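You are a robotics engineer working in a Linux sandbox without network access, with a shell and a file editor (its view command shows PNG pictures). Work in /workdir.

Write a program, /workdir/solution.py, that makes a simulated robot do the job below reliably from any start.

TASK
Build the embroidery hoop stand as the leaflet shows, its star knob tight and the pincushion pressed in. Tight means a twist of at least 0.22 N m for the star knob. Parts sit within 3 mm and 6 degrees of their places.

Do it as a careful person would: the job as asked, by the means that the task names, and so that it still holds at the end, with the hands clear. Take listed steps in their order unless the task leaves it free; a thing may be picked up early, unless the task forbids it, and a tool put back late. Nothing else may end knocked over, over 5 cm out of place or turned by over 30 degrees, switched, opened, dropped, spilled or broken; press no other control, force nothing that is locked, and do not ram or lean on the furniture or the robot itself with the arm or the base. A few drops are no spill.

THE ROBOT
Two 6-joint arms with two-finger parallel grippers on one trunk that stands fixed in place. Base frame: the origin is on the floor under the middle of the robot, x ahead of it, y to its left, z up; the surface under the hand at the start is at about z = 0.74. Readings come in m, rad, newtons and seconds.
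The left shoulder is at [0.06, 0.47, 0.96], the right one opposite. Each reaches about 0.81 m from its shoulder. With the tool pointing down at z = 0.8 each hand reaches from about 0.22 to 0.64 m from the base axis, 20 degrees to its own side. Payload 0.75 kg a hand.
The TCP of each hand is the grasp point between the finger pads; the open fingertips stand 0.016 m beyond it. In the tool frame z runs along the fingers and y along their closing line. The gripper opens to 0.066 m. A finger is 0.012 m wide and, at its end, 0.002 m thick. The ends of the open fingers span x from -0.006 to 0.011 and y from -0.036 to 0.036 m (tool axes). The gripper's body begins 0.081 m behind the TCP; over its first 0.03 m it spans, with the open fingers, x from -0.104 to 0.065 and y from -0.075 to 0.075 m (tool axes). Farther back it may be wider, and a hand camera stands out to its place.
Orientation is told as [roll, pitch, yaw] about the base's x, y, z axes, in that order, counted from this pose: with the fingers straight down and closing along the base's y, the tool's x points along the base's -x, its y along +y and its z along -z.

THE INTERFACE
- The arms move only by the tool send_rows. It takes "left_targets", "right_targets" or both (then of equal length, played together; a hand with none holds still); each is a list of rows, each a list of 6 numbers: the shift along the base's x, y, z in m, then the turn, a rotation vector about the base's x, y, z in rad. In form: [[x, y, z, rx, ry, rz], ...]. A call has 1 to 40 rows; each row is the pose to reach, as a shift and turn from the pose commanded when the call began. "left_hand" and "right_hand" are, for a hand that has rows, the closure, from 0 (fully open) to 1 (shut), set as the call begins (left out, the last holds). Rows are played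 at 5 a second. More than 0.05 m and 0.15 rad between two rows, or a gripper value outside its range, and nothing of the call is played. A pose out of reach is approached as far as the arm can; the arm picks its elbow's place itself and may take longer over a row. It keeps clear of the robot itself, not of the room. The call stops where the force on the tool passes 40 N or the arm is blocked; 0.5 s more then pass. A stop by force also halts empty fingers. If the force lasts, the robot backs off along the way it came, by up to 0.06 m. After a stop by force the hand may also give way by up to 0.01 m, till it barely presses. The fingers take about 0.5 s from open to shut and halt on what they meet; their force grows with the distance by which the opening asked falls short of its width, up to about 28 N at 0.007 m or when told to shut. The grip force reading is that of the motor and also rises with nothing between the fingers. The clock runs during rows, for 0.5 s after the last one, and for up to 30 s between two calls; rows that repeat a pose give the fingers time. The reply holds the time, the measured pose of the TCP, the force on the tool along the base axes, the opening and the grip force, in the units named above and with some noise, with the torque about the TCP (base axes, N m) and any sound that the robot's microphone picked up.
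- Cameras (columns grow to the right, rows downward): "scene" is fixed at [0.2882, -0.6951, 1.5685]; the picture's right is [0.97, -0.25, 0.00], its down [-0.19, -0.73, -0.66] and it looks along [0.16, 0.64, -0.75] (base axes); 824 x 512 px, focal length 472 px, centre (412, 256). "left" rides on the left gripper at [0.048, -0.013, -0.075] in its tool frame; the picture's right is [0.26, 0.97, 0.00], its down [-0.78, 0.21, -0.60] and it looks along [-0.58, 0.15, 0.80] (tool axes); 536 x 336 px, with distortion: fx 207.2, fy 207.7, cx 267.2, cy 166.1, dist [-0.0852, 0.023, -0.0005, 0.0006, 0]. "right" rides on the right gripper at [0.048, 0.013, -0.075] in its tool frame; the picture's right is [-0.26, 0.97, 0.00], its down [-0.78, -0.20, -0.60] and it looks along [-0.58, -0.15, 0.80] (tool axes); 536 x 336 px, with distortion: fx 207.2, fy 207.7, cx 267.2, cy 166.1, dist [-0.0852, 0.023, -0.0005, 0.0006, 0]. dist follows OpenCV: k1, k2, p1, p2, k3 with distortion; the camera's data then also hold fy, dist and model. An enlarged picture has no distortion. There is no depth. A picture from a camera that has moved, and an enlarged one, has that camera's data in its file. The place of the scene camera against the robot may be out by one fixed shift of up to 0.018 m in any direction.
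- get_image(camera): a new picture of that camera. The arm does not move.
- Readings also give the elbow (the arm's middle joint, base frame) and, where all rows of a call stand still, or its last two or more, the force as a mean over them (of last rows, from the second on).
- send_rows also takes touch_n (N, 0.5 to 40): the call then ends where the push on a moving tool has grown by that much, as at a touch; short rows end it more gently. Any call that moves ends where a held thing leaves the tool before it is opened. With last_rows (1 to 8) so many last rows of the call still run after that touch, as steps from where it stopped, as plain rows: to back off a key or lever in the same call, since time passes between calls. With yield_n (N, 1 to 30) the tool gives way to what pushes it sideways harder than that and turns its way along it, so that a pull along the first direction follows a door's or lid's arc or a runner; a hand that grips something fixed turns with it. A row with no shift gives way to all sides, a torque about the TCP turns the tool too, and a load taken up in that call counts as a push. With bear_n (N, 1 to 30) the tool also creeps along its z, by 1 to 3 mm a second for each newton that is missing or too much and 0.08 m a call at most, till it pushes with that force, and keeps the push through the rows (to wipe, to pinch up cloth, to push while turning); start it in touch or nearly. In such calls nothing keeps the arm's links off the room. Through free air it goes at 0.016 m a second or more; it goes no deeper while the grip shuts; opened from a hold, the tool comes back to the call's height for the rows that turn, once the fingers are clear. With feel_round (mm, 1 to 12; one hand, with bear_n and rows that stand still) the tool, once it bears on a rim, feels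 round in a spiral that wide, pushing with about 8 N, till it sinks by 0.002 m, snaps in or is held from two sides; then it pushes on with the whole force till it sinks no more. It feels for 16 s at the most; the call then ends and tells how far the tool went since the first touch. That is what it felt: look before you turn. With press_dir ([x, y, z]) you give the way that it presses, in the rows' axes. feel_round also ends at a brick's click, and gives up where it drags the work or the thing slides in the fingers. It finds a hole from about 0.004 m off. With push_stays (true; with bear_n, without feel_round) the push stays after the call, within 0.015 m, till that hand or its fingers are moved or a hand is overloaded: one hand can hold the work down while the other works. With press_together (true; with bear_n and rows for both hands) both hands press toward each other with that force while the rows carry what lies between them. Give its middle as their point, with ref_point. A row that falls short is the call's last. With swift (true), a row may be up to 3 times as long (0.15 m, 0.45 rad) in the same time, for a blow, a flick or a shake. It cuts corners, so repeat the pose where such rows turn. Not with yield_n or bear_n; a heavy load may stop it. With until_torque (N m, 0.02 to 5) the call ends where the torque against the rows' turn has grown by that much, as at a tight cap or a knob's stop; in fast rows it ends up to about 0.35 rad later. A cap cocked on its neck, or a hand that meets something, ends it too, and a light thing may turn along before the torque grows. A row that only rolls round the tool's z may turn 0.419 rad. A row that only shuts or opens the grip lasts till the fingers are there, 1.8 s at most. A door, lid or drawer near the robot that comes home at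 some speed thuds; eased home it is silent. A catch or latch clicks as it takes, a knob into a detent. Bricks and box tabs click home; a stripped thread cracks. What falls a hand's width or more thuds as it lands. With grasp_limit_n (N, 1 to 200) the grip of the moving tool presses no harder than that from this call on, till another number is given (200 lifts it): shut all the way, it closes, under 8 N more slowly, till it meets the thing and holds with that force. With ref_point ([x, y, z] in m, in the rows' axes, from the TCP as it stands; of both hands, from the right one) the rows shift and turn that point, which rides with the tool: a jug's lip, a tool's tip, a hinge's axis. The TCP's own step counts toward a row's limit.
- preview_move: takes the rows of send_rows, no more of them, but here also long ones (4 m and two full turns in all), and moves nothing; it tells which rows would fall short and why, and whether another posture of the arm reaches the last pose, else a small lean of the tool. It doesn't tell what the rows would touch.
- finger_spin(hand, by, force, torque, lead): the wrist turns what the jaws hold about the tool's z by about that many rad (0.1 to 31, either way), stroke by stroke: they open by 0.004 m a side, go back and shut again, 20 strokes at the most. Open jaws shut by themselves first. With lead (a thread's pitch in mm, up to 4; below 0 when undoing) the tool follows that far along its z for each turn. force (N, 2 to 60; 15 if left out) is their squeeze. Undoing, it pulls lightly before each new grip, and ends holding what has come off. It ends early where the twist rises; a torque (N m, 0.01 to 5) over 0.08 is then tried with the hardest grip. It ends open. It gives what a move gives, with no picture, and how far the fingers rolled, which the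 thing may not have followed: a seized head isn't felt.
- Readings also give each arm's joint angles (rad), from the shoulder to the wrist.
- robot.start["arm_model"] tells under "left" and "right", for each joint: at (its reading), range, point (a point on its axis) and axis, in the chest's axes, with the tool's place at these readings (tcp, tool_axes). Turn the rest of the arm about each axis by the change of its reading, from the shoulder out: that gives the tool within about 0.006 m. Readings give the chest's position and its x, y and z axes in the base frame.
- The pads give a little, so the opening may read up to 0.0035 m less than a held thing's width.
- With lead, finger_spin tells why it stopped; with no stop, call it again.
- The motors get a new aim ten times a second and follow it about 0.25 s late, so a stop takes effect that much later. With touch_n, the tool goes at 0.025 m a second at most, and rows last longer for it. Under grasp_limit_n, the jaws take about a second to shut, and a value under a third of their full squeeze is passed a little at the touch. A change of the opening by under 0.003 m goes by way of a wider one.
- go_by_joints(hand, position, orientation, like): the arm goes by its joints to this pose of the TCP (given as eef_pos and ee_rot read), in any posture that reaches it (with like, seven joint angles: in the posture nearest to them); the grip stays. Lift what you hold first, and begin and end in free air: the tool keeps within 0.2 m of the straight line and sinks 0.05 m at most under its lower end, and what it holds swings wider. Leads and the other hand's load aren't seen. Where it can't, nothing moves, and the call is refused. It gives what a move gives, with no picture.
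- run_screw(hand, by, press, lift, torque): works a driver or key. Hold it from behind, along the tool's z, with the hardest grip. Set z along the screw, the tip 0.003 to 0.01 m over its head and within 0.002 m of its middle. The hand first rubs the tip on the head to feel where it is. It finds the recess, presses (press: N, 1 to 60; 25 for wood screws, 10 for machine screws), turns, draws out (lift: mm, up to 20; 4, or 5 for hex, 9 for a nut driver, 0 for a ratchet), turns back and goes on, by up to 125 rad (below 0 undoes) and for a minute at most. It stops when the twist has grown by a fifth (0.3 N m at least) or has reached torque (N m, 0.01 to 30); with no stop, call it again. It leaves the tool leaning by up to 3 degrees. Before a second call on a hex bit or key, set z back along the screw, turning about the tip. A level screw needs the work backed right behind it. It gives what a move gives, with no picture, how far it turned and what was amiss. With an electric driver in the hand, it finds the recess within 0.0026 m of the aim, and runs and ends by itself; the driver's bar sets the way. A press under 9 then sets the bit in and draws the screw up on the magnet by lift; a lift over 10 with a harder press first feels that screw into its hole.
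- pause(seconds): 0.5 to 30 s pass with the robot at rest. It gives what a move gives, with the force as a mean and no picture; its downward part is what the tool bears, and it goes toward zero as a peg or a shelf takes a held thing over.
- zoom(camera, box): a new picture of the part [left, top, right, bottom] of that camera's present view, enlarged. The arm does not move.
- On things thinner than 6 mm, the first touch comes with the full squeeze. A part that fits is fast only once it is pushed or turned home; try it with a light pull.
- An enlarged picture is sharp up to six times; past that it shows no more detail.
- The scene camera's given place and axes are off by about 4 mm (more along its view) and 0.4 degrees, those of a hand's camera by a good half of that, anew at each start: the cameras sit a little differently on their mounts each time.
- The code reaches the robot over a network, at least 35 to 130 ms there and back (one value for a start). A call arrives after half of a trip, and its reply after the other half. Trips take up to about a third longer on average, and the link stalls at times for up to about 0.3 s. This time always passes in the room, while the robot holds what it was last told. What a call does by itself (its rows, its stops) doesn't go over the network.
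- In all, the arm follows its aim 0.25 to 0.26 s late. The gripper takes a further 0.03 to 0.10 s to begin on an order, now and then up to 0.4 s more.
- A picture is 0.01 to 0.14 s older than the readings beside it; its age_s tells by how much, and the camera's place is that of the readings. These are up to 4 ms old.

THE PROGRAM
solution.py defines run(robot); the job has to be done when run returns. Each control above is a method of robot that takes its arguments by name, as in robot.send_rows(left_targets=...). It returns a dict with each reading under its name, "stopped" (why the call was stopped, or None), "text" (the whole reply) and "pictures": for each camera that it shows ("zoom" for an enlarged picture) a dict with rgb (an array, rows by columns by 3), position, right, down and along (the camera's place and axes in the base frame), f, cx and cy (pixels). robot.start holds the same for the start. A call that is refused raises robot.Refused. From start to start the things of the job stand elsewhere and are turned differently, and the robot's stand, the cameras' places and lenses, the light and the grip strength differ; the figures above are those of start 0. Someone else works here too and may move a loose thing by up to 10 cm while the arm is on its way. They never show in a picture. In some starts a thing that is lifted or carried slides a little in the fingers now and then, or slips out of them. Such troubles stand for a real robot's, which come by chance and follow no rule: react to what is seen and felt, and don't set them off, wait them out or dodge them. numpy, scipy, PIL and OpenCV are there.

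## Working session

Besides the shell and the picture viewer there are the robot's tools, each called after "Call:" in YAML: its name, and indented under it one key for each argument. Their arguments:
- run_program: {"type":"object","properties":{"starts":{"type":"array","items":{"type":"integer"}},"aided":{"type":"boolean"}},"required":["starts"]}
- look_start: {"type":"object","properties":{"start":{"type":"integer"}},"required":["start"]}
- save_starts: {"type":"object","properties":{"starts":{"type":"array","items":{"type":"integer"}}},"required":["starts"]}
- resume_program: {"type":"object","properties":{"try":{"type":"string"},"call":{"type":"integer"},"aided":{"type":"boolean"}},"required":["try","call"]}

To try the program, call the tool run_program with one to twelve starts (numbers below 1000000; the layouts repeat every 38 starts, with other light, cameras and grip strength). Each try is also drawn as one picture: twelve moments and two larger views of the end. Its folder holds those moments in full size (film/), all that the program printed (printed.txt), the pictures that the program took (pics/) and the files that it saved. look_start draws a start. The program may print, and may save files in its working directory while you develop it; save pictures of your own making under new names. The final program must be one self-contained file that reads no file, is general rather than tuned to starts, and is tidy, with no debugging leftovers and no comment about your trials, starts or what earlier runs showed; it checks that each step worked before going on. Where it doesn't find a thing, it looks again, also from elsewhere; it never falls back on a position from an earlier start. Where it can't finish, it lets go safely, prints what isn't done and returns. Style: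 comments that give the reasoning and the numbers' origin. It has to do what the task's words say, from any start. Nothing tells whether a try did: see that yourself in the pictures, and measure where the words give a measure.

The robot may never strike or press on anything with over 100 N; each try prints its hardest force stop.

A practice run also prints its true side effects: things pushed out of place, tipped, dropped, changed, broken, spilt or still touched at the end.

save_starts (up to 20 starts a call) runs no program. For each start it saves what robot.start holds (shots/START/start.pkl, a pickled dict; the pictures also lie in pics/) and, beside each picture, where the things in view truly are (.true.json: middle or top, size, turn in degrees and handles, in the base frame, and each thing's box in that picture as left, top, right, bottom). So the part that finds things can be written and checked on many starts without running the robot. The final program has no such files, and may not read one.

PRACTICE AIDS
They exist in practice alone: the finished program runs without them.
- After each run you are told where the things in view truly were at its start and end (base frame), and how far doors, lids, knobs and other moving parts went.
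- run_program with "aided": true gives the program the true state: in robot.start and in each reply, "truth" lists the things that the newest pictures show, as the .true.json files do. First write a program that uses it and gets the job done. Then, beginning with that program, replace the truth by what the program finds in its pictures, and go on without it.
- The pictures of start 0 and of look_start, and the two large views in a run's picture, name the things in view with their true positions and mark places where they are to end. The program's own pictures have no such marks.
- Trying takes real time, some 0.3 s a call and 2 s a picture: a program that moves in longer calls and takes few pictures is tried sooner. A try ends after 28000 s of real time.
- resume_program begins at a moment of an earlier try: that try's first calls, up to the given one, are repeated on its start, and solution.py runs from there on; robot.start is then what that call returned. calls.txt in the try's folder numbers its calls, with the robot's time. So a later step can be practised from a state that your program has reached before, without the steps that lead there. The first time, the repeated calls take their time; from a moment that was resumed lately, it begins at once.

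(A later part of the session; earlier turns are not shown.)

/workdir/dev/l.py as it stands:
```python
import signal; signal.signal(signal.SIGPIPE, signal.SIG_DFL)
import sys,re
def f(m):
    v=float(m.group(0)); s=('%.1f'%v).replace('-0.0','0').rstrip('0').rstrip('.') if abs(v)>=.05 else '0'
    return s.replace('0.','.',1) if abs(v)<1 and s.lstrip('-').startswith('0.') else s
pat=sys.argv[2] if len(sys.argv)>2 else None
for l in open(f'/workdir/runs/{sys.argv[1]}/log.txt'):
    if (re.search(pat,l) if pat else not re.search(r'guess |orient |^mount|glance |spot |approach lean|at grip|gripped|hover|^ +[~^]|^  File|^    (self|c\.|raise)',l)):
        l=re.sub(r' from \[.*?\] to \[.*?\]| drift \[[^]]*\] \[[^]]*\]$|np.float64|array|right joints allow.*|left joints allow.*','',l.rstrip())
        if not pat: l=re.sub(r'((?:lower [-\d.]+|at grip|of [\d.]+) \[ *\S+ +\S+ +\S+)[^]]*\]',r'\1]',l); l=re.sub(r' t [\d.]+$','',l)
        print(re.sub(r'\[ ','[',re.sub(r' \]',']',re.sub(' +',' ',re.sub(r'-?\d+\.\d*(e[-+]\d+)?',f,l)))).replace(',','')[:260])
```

Call:
run_program:
  starts: [38,40,42,44,46,47,48,51]
  aided: true

```text
start 38: the program ran to its end; ended at 1779 s after 835 calls; force stops 0; side effects: none; picture: runs/026_start38/film.png
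truly, at the start (base frame, m): hoop stand base middle [0.523, 0.029, 0.785], turned -89.0 degrees; round column middle [0.305, -0.334, 0.758], turned 100.0 degrees; dark cross arm middle [0.398, 0.104, 0.747], turned -90.0 degrees; pale cross arm middle [0.367, 0.402, 0.757], turned 95.0 degrees; thick washer middle [0.39, -0.07, 0.743], turned 20.0 degrees; rose cotton spool middle [0.375, -0.274, 0.776], turned -24.0 degrees; lugged inner hoop middle [0.59, 0.378, 0.764], turned 26.0 degrees; dark outer hoop middle [0.571, -0.313, 0.761], turned 117.0 degrees; hoop leg middle [0.419, -0.137, 0.791], turned -90.0 degrees; hoop leg middle [0.419, -0.197, 0.791], turned -90.0 degrees; hoop leg middle [0.419, -0.257, 0.791], turned -90.0 degrees; hoop leg middle [0.419, -0.317, 0.791], turned -90.0 degrees; star knob middle [0.317, -0.069, 0.751], turned -95.0 degrees; pincushion middle [0.398, -0.449, 0.761], turned -44.0 degrees; hoop parts board middle [0.528, 0.314, 0.748], turned -92.0 degrees; leg parts board middle [0.479, -0.227, 0.755], turned -90.0 degrees
truly, at the end (base frame, m): hoop stand base middle [0.446, 0.038, 0.785], turned -59.0 degrees; round column middle [0.427, 0.067, 0.782], turned 5.0 degrees; dark cross arm middle [0.519, -0.191, 0.763], turned 180.0 degrees; pale cross arm middle [0.367, 0.402, 0.757], turned 95.0 degrees; thick washer middle [0.39, -0.07, 0.743], turned 20.0 degrees; rose cotton spool middle [0.524, -0.012, 0.784], turned 30.0 degrees; lugged inner hoop middle [0.59, 0.378, 0.764], turned 26.0 degrees; dark outer hoop middle [0.572, -0.314, 0.761], turned 117.0 degrees; hoop leg middle [0.419, -0.137, 0.791], turned -90.0 degrees; hoop leg middle [0.419, -0.197, 0.791], turned -90.0 degrees; hoop leg middle [0.419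, -0.257, 0.791], turned -90.0 degrees; hoop leg middle [0.419, -0.317, 0.791], turned -90.0 degrees; star knob middle [0.317, -0.069, 0.751], turned -95.0 degrees; pincushion middle [0.455, -0.052, 0.776], turned -107.0 degrees; hoop parts board middle [0.528, 0.314, 0.748], turned -92.0 degrees

start 40: the program ran to its end; ended at 1576 s after 771 calls; force stops 0; side effects: none; picture: runs/026_start40/film.png
truly, at the start (base frame, m): hoop stand base middle [0.568, -0.073, 0.785], turned -124.0 degrees; round column middle [0.368, 0.0, 0.758], turned 169.0 degrees; dark cross arm middle [0.482, 0.21, 0.763], turned -92.0 degrees; pale cross arm middle [0.413, 0.238, 0.763], turned 95.0 degrees; thick washer middle [0.406, -0.307, 0.759], turned 166.0 degrees; rose cotton spool middle [0.378, -0.462, 0.76], turned -83.0 degrees; lugged inner hoop middle [0.597, 0.176, 0.764], turned 86.0 degrees; dark outer hoop middle [0.604, -0.353, 0.763], turned -141.0 degrees; hoop leg middle [0.487, -0.258, 0.791], turned -90.0 degrees; hoop leg middle [0.486, -0.318, 0.791], turned -90.0 degrees; hoop leg middle [0.486, -0.378, 0.791], turned -90.0 degrees; hoop leg middle [0.485, -0.438, 0.791], turned -90.0 degrees; star knob middle [0.392, -0.086, 0.751], turned -6.0 degrees; pincushion middle [0.601, -0.349, 0.768], turned -90.0 degrees; hoop parts board middle [0.547, 0.208, 0.748], turned -92.0 degrees; leg parts board middle [0.546, -0.349, 0.755], turned -90.0 degrees
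truly, at the end (base frame, m): hoop stand base middle [0.434, -0.095, 0.785], turned -93.0 degrees; round column middle [0.435, -0.059, 0.782], turned -137.0 degrees; dark cross arm middle [0.435, -0.06, 0.807], turned -94.0 degrees; pale cross arm middle [0.435, -0.06, 0.807], turned 175.0 degrees; thick washer middle [0.435, -0.06, 0.817], turned -84.0 degrees; rose cotton spool middle [0.472, -0.178, 0.784], turned -63.0 degrees; lugged inner hoop middle [0.597, 0.176, 0.764], turned 86.0 degrees; dark outer hoop middle [0.605, -0.353, 0.763], turned -141.0 degrees; hoop leg middle [0.734, 0.011, 0.747], turned 53.0 degrees; hoop leg middle [0.376, -0.054, 0.849], turned 34.0 degrees; hoop leg middle [0.495, -0.066, 0.849], turned -171.0 degrees; hoop leg middle [0.439, 0.0, 0.849], turned -123.0 degrees; star knob middle [0.435, -0.06, 0.83], turned 89.0 degrees; pincushion middle [0.392, -0.175, 0.776], turned 174.0 degrees; leg parts board middle [0.546, -0.349, 0.755], turned -90.0 degrees; hoop parts board middle [0.547, 0.208, 0.748], turned -92.0 degrees
The knob withstands 0.36 N m.

start 42: the program ran to its end; ended at 2214 s after 1073 calls; force stops 0; side effects: none; picture: runs/026_start42/film.png
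truly, at the start (base frame, m): hoop stand base middle [0.519, -0.063, 0.785], turned 174.0 degrees; round column middle [0.413, -0.52, 0.758], turned -10.0 degrees; dark cross arm middle [0.424, 0.203, 0.763], turned -88.0 degrees; pale cross arm middle [0.347, 0.133, 0.763], turned -114.0 degrees; thick washer middle [0.57, -0.195, 0.743], turned 179.0 degrees; rose cotton spool middle [0.334, -0.212, 0.76], turned 136.0 degrees; lugged inner hoop middle [0.557, 0.29, 0.764], turned 178.0 degrees; dark outer hoop middle [0.554, -0.349, 0.763], turned -140.0 degrees; hoop leg middle [0.435, -0.255, 0.791], turned -90.0 degrees; hoop leg middle [0.435, -0.315, 0.791], turned -90.0 degrees; hoop leg middle [0.435, -0.375, 0.791], turned -90.0 degrees; hoop leg middle [0.435, -0.435, 0.791], turned -90.0 degrees; star knob middle [0.378, -0.275, 0.767], turned -130.0 degrees; pincushion middle [0.55, -0.345, 0.768], turned -90.0 degrees; hoop parts board middle [0.489, 0.205, 0.748], turned -88.0 degrees; leg parts board middle [0.495, -0.345, 0.755], turned -90.0 degrees
truly, at the end (base frame, m): hoop stand base middle [0.417, -0.083, 0.785], turned 179.0 degrees; round column middle [0.413, -0.52, 0.758], turned -10.0 degrees; dark cross arm middle [0.424, 0.203, 0.763], turned -88.0 degrees; pale cross arm middle [0.347, 0.133, 0.763], turned -114.0 degrees; thick washer middle [0.57, -0.195, 0.743], turned 179.0 degrees; rose cotton spool middle [0.333, -0.107, 0.784], turned -23.0 degrees; lugged inner hoop middle [0.557, 0.29, 0.764], turned 178.0 degrees; dark outer hoop middle [0.554, -0.349, 0.763], turned -140.0 degrees; hoop leg middle [0.435, -0.255, 0.791], turned -90.0 degrees; hoop leg middle [0.435, -0.315, 0.791], turned -90.0 degrees; hoop leg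 middle [0.435, -0.375, 0.791], turned -90.0 degrees; hoop leg middle [0.435, -0.435, 0.791], turned -90.0 degrees; star knob middle [0.378, -0.275, 0.767], turned -130.0 degrees; pincushion middle [0.341, -0.019, 0.783], turned 105.0 degrees; leg parts board middle [0.495, -0.345, 0.755], turned -90.0 degrees; hoop parts board middle [0.489, 0.205, 0.748], turned -88.0 degrees

start 44: the program ran to its end; ended at 1967 s after 998 calls; force stops 0; side effects: none; picture: runs/026_start44/film.png
truly, at the start (base frame, m): hoop stand base middle [0.505, 0.03, 0.785], turned -90.0 degrees; round column middle [0.337, 0.051, 0.758], turned -53.0 degrees; dark cross arm middle [0.452, 0.34, 0.763], turned -93.0 degrees; pale cross arm middle [0.35, 0.224, 0.763], turned -123.0 degrees; thick washer middle [0.344, -0.156, 0.752], turned 128.0 degrees; rose cotton spool middle [0.379, -0.414, 0.76], turned -65.0 degrees; lugged inner hoop middle [0.571, 0.291, 0.764], turned -97.0 degrees; dark outer hoop middle [0.562, -0.229, 0.763], turned -138.0 degrees; hoop leg middle [0.44, -0.139, 0.791], turned -88.0 degrees; hoop leg middle [0.443, -0.199, 0.791], turned -88.0 degrees; hoop leg middle [0.445, -0.259, 0.791], turned -88.0 degrees; hoop leg middle [0.447, -0.319, 0.791], turned -88.0 degrees; star knob middle [0.385, -0.261, 0.767], turned -88.0 degrees; pincushion middle [0.364, -0.031, 0.761], turned -126.0 degrees; hoop parts board middle [0.51, 0.299, 0.748], turned -97.0 degrees; leg parts board middle [0.504, -0.227, 0.755], turned -88.0 degrees
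truly, at the end (base frame, m): hoop stand base middle [0.461, 0.036, 0.785], turned -73.0 degrees; round column middle [0.451, 0.07, 0.782], turned -113.0 degrees; dark cross arm middle [0.451, 0.069, 0.807], turned -76.0 degrees; pale cross arm middle [0.451, 0.069, 0.807], turned -166.0 degrees; thick washer middle [0.45, 0.069, 0.817], turned 30.0 degrees; rose cotton spool middle [0.525, -0.03, 0.784], turned 69.0 degrees; lugged inner hoop middle [0.451, 0.069, 0.892], turned -166.0 degrees; dark outer hoop middle [0.445, 0.067, 0.894], turned 107.0 degrees; hoop leg middle [0.392, 0.055, 0.849], turned -100.0 degrees; hoop leg middle [0.465, 0.011, 0.849], turned -150.0 degrees; hoop leg middle [0.436, 0.127, 0.849], turned -151.0 degrees; hoop leg middle [0.509, 0.084, 0.849], turned -60.0 degrees; star knob middle [0.451, 0.069, 0.83], turned -65.0 degrees; pincushion middle [0.448, -0.054, 0.776], turned -73.0 degrees; hoop parts board middle [0.51, 0.299, 0.748], turned -97.0 degrees
The knob withstands 0.36 N m.

start 46: the program ran to its end; ended at 492 s after 235 calls; force stops 0; side effects: hs base on the floor; picture: runs/026_start46/film.png
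truly, at the start (base frame, m): hoop stand base middle [0.439, 0.127, 0.785], turned 94.0 degrees; round column middle [0.377, -0.133, 0.758], turned 174.0 degrees; dark cross arm middle [0.472, 0.413, 0.763], turned -85.0 degrees; pale cross arm middle [0.397, 0.368, 0.763], turned -71.0 degrees; thick washer middle [0.616, 0.151, 0.743], turned 124.0 degrees; rose cotton spool middle [0.415, -0.33, 0.76], turned -8.0 degrees; lugged inner hoop middle [0.63, 0.468, 0.764], turned -93.0 degrees; dark outer hoop middle [0.609, -0.165, 0.763], turned -142.0 degrees; hoop leg middle [0.495, -0.066, 0.791], turned -92.0 degrees; hoop leg middle [0.492, -0.126, 0.791], turned -92.0 degrees; hoop leg middle [0.49, -0.186, 0.791], turned -92.0 degrees; hoop leg middle [0.487, -0.246, 0.791], turned -92.0 degrees; star knob middle [0.367, -0.234, 0.751], turned 179.0 degrees; pincushion middle [0.368, -0.074, 0.761], turned 178.0 degrees; leg parts board middle [0.551, -0.158, 0.755], turned -92.0 degrees; hoop parts board middle [0.537, 0.419, 0.748], turned -85.0 degrees
truly, at the end (base frame, m): hoop stand base middle [0.417, 0.413, 0.071], turned -24.0 degrees; round column middle [0.377, -0.133, 0.758], turned 174.0 degrees; dark cross arm middle [0.472, 0.413, 0.763], turned -85.0 degrees; pale cross arm middle [0.397, 0.368, 0.763], turned -71.0 degrees; thick washer middle [0.616, 0.151, 0.743], turned 124.0 degrees; rose cotton spool middle [0.415, -0.33, 0.76], turned -8.0 degrees; lugged inner hoop middle [0.63, 0.468, 0.764], turned -93.0 degrees; dark outer hoop middle [0.609, -0.165, 0.763], turned -142.0 degrees; hoop leg middle [0.495, -0.066, 0.791], turned -92.0 degrees; hoop leg middle [0.492, -0.126, 0.791], turned -92.0 degrees; hoop leg middle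 [0.49, -0.186, 0.791], turned -92.0 degrees; hoop leg middle [0.487, -0.246, 0.791], turned -92.0 degrees; star knob middle [0.367, -0.234, 0.751], turned 179.0 degrees; pincushion middle [0.368, -0.074, 0.761], turned 178.0 degrees; hoop parts board middle [0.537, 0.419, 0.748], turned -85.0 degrees; leg parts board middle [0.551, -0.158, 0.755], turned -92.0 degrees
solution.py:2821: RuntimeWarning: invalid value encountered in divide
  rot=(b[0]-b[1])/(a[0]-a[1]); e=(a-a[:2].mean())*rot/abs(rot)-(b-b[:2].mean()); E=np.c_[e.real,e.imag,(A-B)[:,2]*[x.name!='board' for x in c.things]]

start 47: the program ran to its end; ended at 25 s after 17 calls; force stops 0; side effects: none; picture: runs/026_start47/film.png
truly, at the start (base frame, m): hoop stand base middle [0.529, -0.034, 0.785], turned 162.0 degrees; round column middle [0.368, -0.252, 0.774], turned -113.0 degrees; dark cross arm middle [0.41, 0.27, 0.763], turned -90.0 degrees; pale cross arm middle [0.347, 0.27, 0.763], turned -90.0 degrees; thick washer middle [0.31, -0.418, 0.743], turned 111.0 degrees; rose cotton spool middle [0.47, -0.47, 0.76], turned -176.0 degrees; lugged inner hoop middle [0.57, 0.341, 0.764], turned 92.0 degrees; dark outer hoop middle [0.537, -0.311, 0.763], turned -147.0 degrees; hoop leg middle [0.43, -0.204, 0.791], turned -96.0 degrees; hoop leg middle [0.423, -0.263, 0.791], turned -97.0 degrees; hoop leg middle [0.417, -0.323, 0.791], turned -97.0 degrees; hoop leg middle [0.41, -0.382, 0.791], turned -97.0 degrees; star knob middle [0.315, -0.311, 0.754], turned 124.0 degrees; pincushion middle [0.321, -0.083, 0.761], turned 11.0 degrees; leg parts board middle [0.48, -0.3, 0.755], turned -96.0 degrees; hoop parts board middle [0.475, 0.27, 0.748], turned -90.0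 degrees
truly, at the end (base frame, m): hoop stand base middle [0.529, -0.034, 0.785], turned 162.0 degrees; round column middle [0.368, -0.252, 0.774], turned -113.0 degrees; dark cross arm middle [0.41, 0.27, 0.763], turned -90.0 degrees; pale cross arm middle [0.347, 0.27, 0.763], turned -90.0 degrees; thick washer middle [0.31, -0.418, 0.743], turned 111.0 degrees; rose cotton spool middle [0.47, -0.47, 0.76], turned -176.0 degrees; lugged inner hoop middle [0.57, 0.341, 0.764], turned 92.0 degrees; dark outer hoop middle [0.537, -0.311, 0.763], turned -147.0 degrees; hoop leg middle [0.43, -0.204, 0.791], turned -96.0 degrees; hoop leg middle [0.423, -0.263, 0.791], turned -97.0 degrees; hoop leg middle [0.417, -0.323, 0.791], turned -97.0 degrees; pincushion middle [0.321, -0.083, 0.761], turned 11.0 degrees; hoop parts board middle [0.475, 0.27, 0.748], turned -90.0 degrees

start 48: the program ran to its end; ended at 1723 s after 871 calls; force stops 0; side effects: none; picture: runs/026_start48/film.png
truly, at the start (base frame, m): hoop stand base middle [0.538, 0.009, 0.785], turned 7.0 degrees; round column middle [0.338, -0.098, 0.758], turned -146.0 degrees; dark cross arm middle [0.434, 0.303, 0.763], turned -96.0 degrees; pale cross arm middle [0.458, 0.155, 0.747], turned -9.0 degrees; thick washer middle [0.325, 0.112, 0.743], turned 157.0 degrees; rose cotton spool middle [0.309, -0.214, 0.76], turned 32.0 degrees; lugged inner hoop middle [0.56, 0.29, 0.764], turned -96.0 degrees; dark outer hoop middle [0.559, -0.26, 0.763], turned -143.0 degrees; hoop leg middle [0.444, -0.161, 0.791], turned -92.0 degrees; hoop leg middle [0.442, -0.221, 0.791], turned -92.0 degrees; hoop leg middle [0.439, -0.281, 0.791], turned -92.0 degrees; hoop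 leg middle [0.437, -0.34, 0.791], turned -92.0 degrees; star knob middle [0.335, -0.374, 0.758], turned 74.0 degrees; pincushion middle [0.348, 0.032, 0.761], turned 152.0 degrees; hoop parts board middle [0.498, 0.297, 0.748], turned -96.0 degrees; leg parts board middle [0.5, -0.253, 0.755], turned -92.0 degrees
truly, at the end (base frame, m): hoop stand base middle [0.442, 0.019, 0.785], turned -22.0 degrees; round column middle [0.41, 0.032, 0.782], turned -118.0 degrees; dark cross arm middle [0.41, 0.033, 0.807], turned -24.0 degrees; pale cross arm middle [0.41, 0.033, 0.807], turned -116.0 degrees; thick washer middle [0.409, 0.033, 0.817], turned -178.0 degrees; rose cotton spool middle [0.533, 0.026, 0.784], turned 159.0 degrees; lugged inner hoop middle [0.409, 0.033, 0.892], turned -114.0 degrees; dark outer hoop middle [0.408, 0.029, 0.894], turned 162.0 degrees; hoop leg middle [0.355, 0.057, 0.849], turned -9.0 degrees; hoop leg middle [0.384, -0.021, 0.849], turned 79.0 degrees; hoop leg middle [0.464, 0.008, 0.849], turned -103.0 degrees; hoop leg middle [0.435, 0.087, 0.849], turned -173.0 degrees; star knob middle [0.41, 0.033, 0.83], turned 160.0 degrees; pincushion middle [0.503, -0.047, 0.776], turned 166.0 degrees; hoop parts board middle [0.498, 0.297, 0.748], turned -96.0 degrees
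The knob withstands 0.35 N m.

start 51: the program ran to its end; ended at 1867 s after 923 calls; force stops 0; side effects: hs leg0 on the floor; picture: runs/026_start51/film.png
truly, at the start (base frame, m): hoop stand base middle [0.521, 0.037, 0.785], turned -22.0 degrees; round column middle [0.379, -0.434, 0.758], turned 92.0 degrees; dark cross arm middle [0.432, 0.298, 0.763], turned -89.0 degrees; pale cross arm middle [0.369, 0.297, 0.763], turned -89.0 degrees; thick washer middle [0.357, -0.375, 0.751], turned 64.0 degrees; rose cotton spool middle [0.325, -0.325, 0.76], turned -137.0 degrees; lugged inner hoop middle [0.585, 0.31, 0.764], turned -93.0 degrees; dark outer hoop middle [0.554, -0.249, 0.763], turned -140.0 degrees; hoop leg middle [0.435, -0.155, 0.791], turned -90.0 degrees; hoop leg middle [0.435, -0.215, 0.791], turned -90.0 degrees; hoop leg middle [0.435, -0.275, 0.791], turned -90.0 degrees; hoop leg middle [0.435, -0.335, 0.791], turned -90.0 degrees; star knob middle [0.319, -0.092, 0.751], turned -109.0 degrees; pincushion middle [0.55, -0.245, 0.768], turned -90.0 degrees; leg parts board middle [0.495, -0.245, 0.755], turned -90.0 degrees; hoop parts board middle [0.497, 0.299, 0.748], turned -89.0 degrees
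truly, at the end (base frame, m): hoop stand base middle [0.432, 0.007, 0.785], turned -21.0 degrees; round column middle [0.399, 0.018, 0.782], turned 83.0 degrees; dark cross arm middle [0.399, 0.019, 0.807], turned 158.0 degrees; pale cross arm middle [0.399, 0.019, 0.807], turned 67.0 degrees; rose cotton spool middle [0.524, 0.016, 0.784], turned -46.0 degrees; lugged inner hoop middle [0.425, 0.258, 0.764], turned -180.0 degrees; dark outer hoop middle [0.554, -0.249, 0.763], turned -140.0 degrees; hoop leg middle [0.19, 0.023, 0.073], turned 125.0 degrees; hoop leg middle [0.376, -0.036, 0.849], turned 5.0 degrees; hoop leg middle [0.454, -0.003, 0.849], turned -157.0 degrees; hoop leg middle [0.423, 0.074, 0.849], turned -129.0 degrees; star knob middle [0.399, 0.019, 0.83], turned 160.0 degrees; pincushion middle [0.495, -0.058, 0.776], turned 64.0 degrees; hoop parts board middle [0.497, 0.299, 0.748], turned -89.0 degrees; leg parts board middle [0.496, -0.245, 0.755], turned -90.0 degrees; gold hemmed napkin middle [0.645, -0.574, 0.742], its own corners [[0.588, -0.508, 0.741], [0.587, -0.513, 0.742], [0.591, -0.513, 0.743], [0.592, -0.511, 0.743]], 27% lying open
The knob withstands 0.34 N m.
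```

```bash
cd /workdir; python dev/l.py 026_start47 . | cut -c1-220 | tail -32; python dev/l.py 026_start46 . | grep -v "orient" | cut -c1-260 | awk '!/guess/ || NR<20' | head -70
```

```text
DROPS [np.str_('dark arm') 'leg' 'inner hoop' 'outer hoop'] 1
02:51:46
 TOLD 
 TOLD 
 guess board 0 .1 55 paint .1 [454.9 -735.3 745.8] tilt 0
 guess board 0 .1 55 paint .1 [455.1 -734.7 744.7] tilt 0
 guess board 0 .1 83 paint .1 [456.6 -715.9 741.4] tilt 0
 guess board 0 .1 119 paint .1 [455.5 -694.4 748.3] tilt 0
 guess board 0 .5 258 paint .1 [432.2 -537.6 753.7] tilt 1
 guess board 0 0 0 paint .1 [342.3 -710.7 748] tilt 0
 guess board 0 .1 55 paint .1 [454.9 -735.3 745.8] tilt 0
 guess board 0 .1 55 paint .1 [455.1 -734.7 744.7] tilt 0
 guess board 0 .1 83 paint .1 [456.6 -715.9 741.4] tilt 0
 guess board 0 .1 119 paint .1 [455.5 -694.4 748.3] tilt 0
 guess board 0 .5 258 paint .1 [432.2 -537.6 753.7] tilt 1
 guess board 0 0 0 paint .1 [342.3 -710.7 748] tilt 0
 guess base 0 .2 273 paint .5 [828.9 496 797.3] tilt 0
 guess base 0 .3 413 paint .5 [763.8 469.5 806.6] tilt 0
 guess base 0 .1 419 paint .5 [878.9 475.5 777] tilt 0
 guess base 0 .3 411 paint .4 [765.8 474.3 803.7] tilt 0
 guess base 0 .2 335 paint .4 [879 481.9 782.9] tilt 1
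 guess base 0 .3 410 paint .5 [764.5 470.8 805.7] tilt 1
GAVE UP Lost("the kit is not in the fixed camera's view") ['spool']
END 25.3 calls 17 pics 9 cpu 5 02:55:09 mem 356
DROPS [np.str_('dark arm') 'leg' 'inner hoop' 'outer hoop'] 2
02:51:46
 TOLD 
 TOLD 
 guess board .3 .8 515 paint .7 [547.4 -164.9 739.6] tilt 1
 guess board .2 .6 414 paint .5 [530.5 413 740.6] tilt 0
 guess board .2 .8 515 paint .6 [547.4 -164.9 739.5] tilt 1
 guess board .2 .6 414 paint .5 [530.7 413.4 740.2] tilt 0
 guess board .2 .6 414 paint .5 [530.6 413.1 740.4] tilt 0
 guess board .2 .6 415 paint .5 [530.4 412.6 741] tilt 0
 guess board .1 .5 390 paint .5 [488 413.6 750.1] tilt 1
 guess board .1 .8 515 paint .2 [547.4 -164.9 739.7] tilt 1
 guess board .1 .4 427 paint .5 [601.3 410.6 750] tilt 1
 guess board .1 .6 414 paint .5 [530.7 413.3 740.3] tilt 0
 guess base .1 .7 480 paint .5 [433.4 118.6 781.7] tilt 0
 guess base .1 .3 535 paint .5 [425.1 92.5 820.3] tilt 1
 guess base .1 .7 480 paint .5 [433.3 118.5 781.8] tilt 0
 guess base .1 .7 478 paint .5 [433.5 119.3 780.5] tilt 0
 guess base .1 .7 480 paint .5 [433.3 118.6 781.8] tilt 0
mount [.9 1.9 -1 .1 0 -.1] [.8 326.9]
mount [-2.7 -1.4 1 0 0 .1] [.8 347.8]
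calibrated left {0: 7} rms [1.6 1.7 1.6 .1 .3 .3]
calibrated right {0: 3 3: 4 6: 3 1: 3 4: 4} rms [5.1 3.1 3.2 .7 .8 .2]
calibrated left {0: 8} rms [.8 .8 .6 .1 .2 .2]
calibrated right {0: 8} rms [1.4 1.3 2.1 .3 .3 .2]
calibrated left {0: 8} rms [.8 .9 .5 .1 .2 .2]
calibrated right {0: 8} rms [1.1 1.2 1.9 .3 .3 .2]
brink [340 0] views 24 missing [] t 66.2 02:57:20
STOCK spool .6 [nan nan 17] tilt 2/0; knob .7 [nan nan 15] tilt 3/0
 LOOK 1 truth [([.4 -.3 .8] 0)] base diff [([-4.5 -9.8 1.9])]
 look_for spool [.4 -.3 .8] .1 5 (([414.4 -345.9 777.3]) (.6) (1.5))
v1stock taken 02:58:19 rss 108
slide [-.1 -.1 0 0 0 0] cost 2.6 reach [.5 .6] []
== drag 0 left tilt 0 call 63 t 135.7
v2 glance base [75.7 139.5 75.7 139.5] drift [.5 -.6 -.4 0 -.1 0] moved [-.8 1 0 0 0 -.3]
 approach lean .2 after 0
 at grip [1.2 -.1 2.1 -.3 -.5 -.3] open 40
 gripped 17.9 of 18 [1.1 .1 2.1 -.2 -.4 -.2] t 156.8
 dragged [2.9 2.8 0 0 0 .2] [5 -6.2 -.1]
 dragged [-2.1 .1 0 0 0 .1] [1.3 -3 -.3]
 TOLD 
 TOLD 
v3 glance base [10.5 121 10.5 121] drift [1.5 .5 -1 .1 -.2 0] moved [-1.3 -1.4 0 0 0 -.2]
TROUBLE the base is not where it was t 168.9
 LOOK 2 truth [([.4 .4 .1] 12)] base diff []
 look_for base [.3 .1 .8] .2 3 None
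 LOOK 3 truth [([.4 .4 .1] 12)] base diff []
 look_for base [.3 .1 .8] .3 3 None
 LOOK 4 truth [([.4 .4 .1] 12)] base diff []
 look_for base [.4 .1 .8] .2 5 None
 LOOK 5 truth [([.4 .4 .1] 12)] base diff []
 look_for base [.4 -.1 .8] .2 5 None
 LOOK 6 truth [([.4 .4 .1] 12)] base diff []
 look_for base [.6 .1 .8] .2 5 None
 LOOK 7 truth [([.4 .4 .1] 12)] base diff []
 look_for base [.6 -.1 .8] .2 5 None
 LOOK 8 truth [([.4 .4 .1] 12)] base diff []
 look_for base [.4 .4 .8] .2 5 None
 LOOK 9 truth [([.4 .4 .1] 12)] base diff []
 look_for base [.6 .4 .8] .2 5 None
 LOOK 10 truth [([.4 .4 .1] 12)] base diff []
 look_for base [.4 -.4 .8] .2 5 None
 LOOK 11 truth [([.4 .4 .1] 12)] base diff []
 look_for base [.6 -.4 .8] .2 5 None
v13GAVE UP Lost('the base is nowhere to be seen') ['spool']
END 491.9 calls 235 pics 121 cpu 106 03:04:14 mem 524
```

View /workdir/runs/026_start46/film.png

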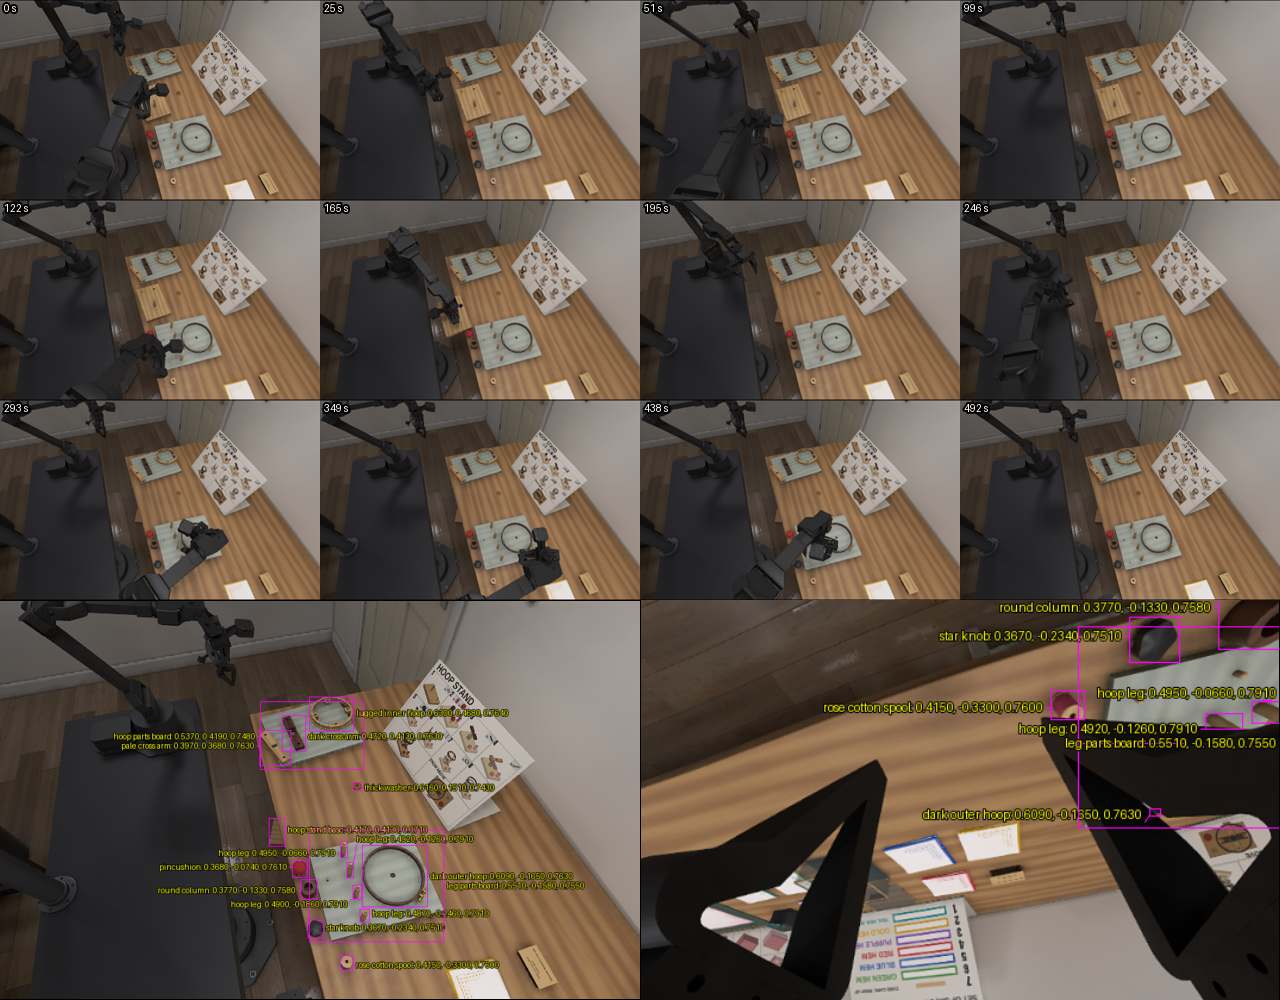

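```bash
cd /workdir; ls; ls src; wc -l src/*.py
```

```text
dev
log.txt
pics
runs
shots
solution.py
src
start0
a_geom.py
b_shape.py
c_parts.py
d_vision.py
e_hand.py
f_cell.py
g_evidence.py
h_find.py
i_plan.py
j_work.py
k_job.py
    95 src/a_geom.py
   215 src/b_shape.py
   112 src/c_parts.py
   265 src/d_vision.py
   340 src/e_hand.py
   171 src/f_cell.py
   191 src/g_evidence.py
   321 src/h_find.py
   359 src/i_plan.py
   408 src/j_work.py
   288 src/k_job.py
  2765 total
```

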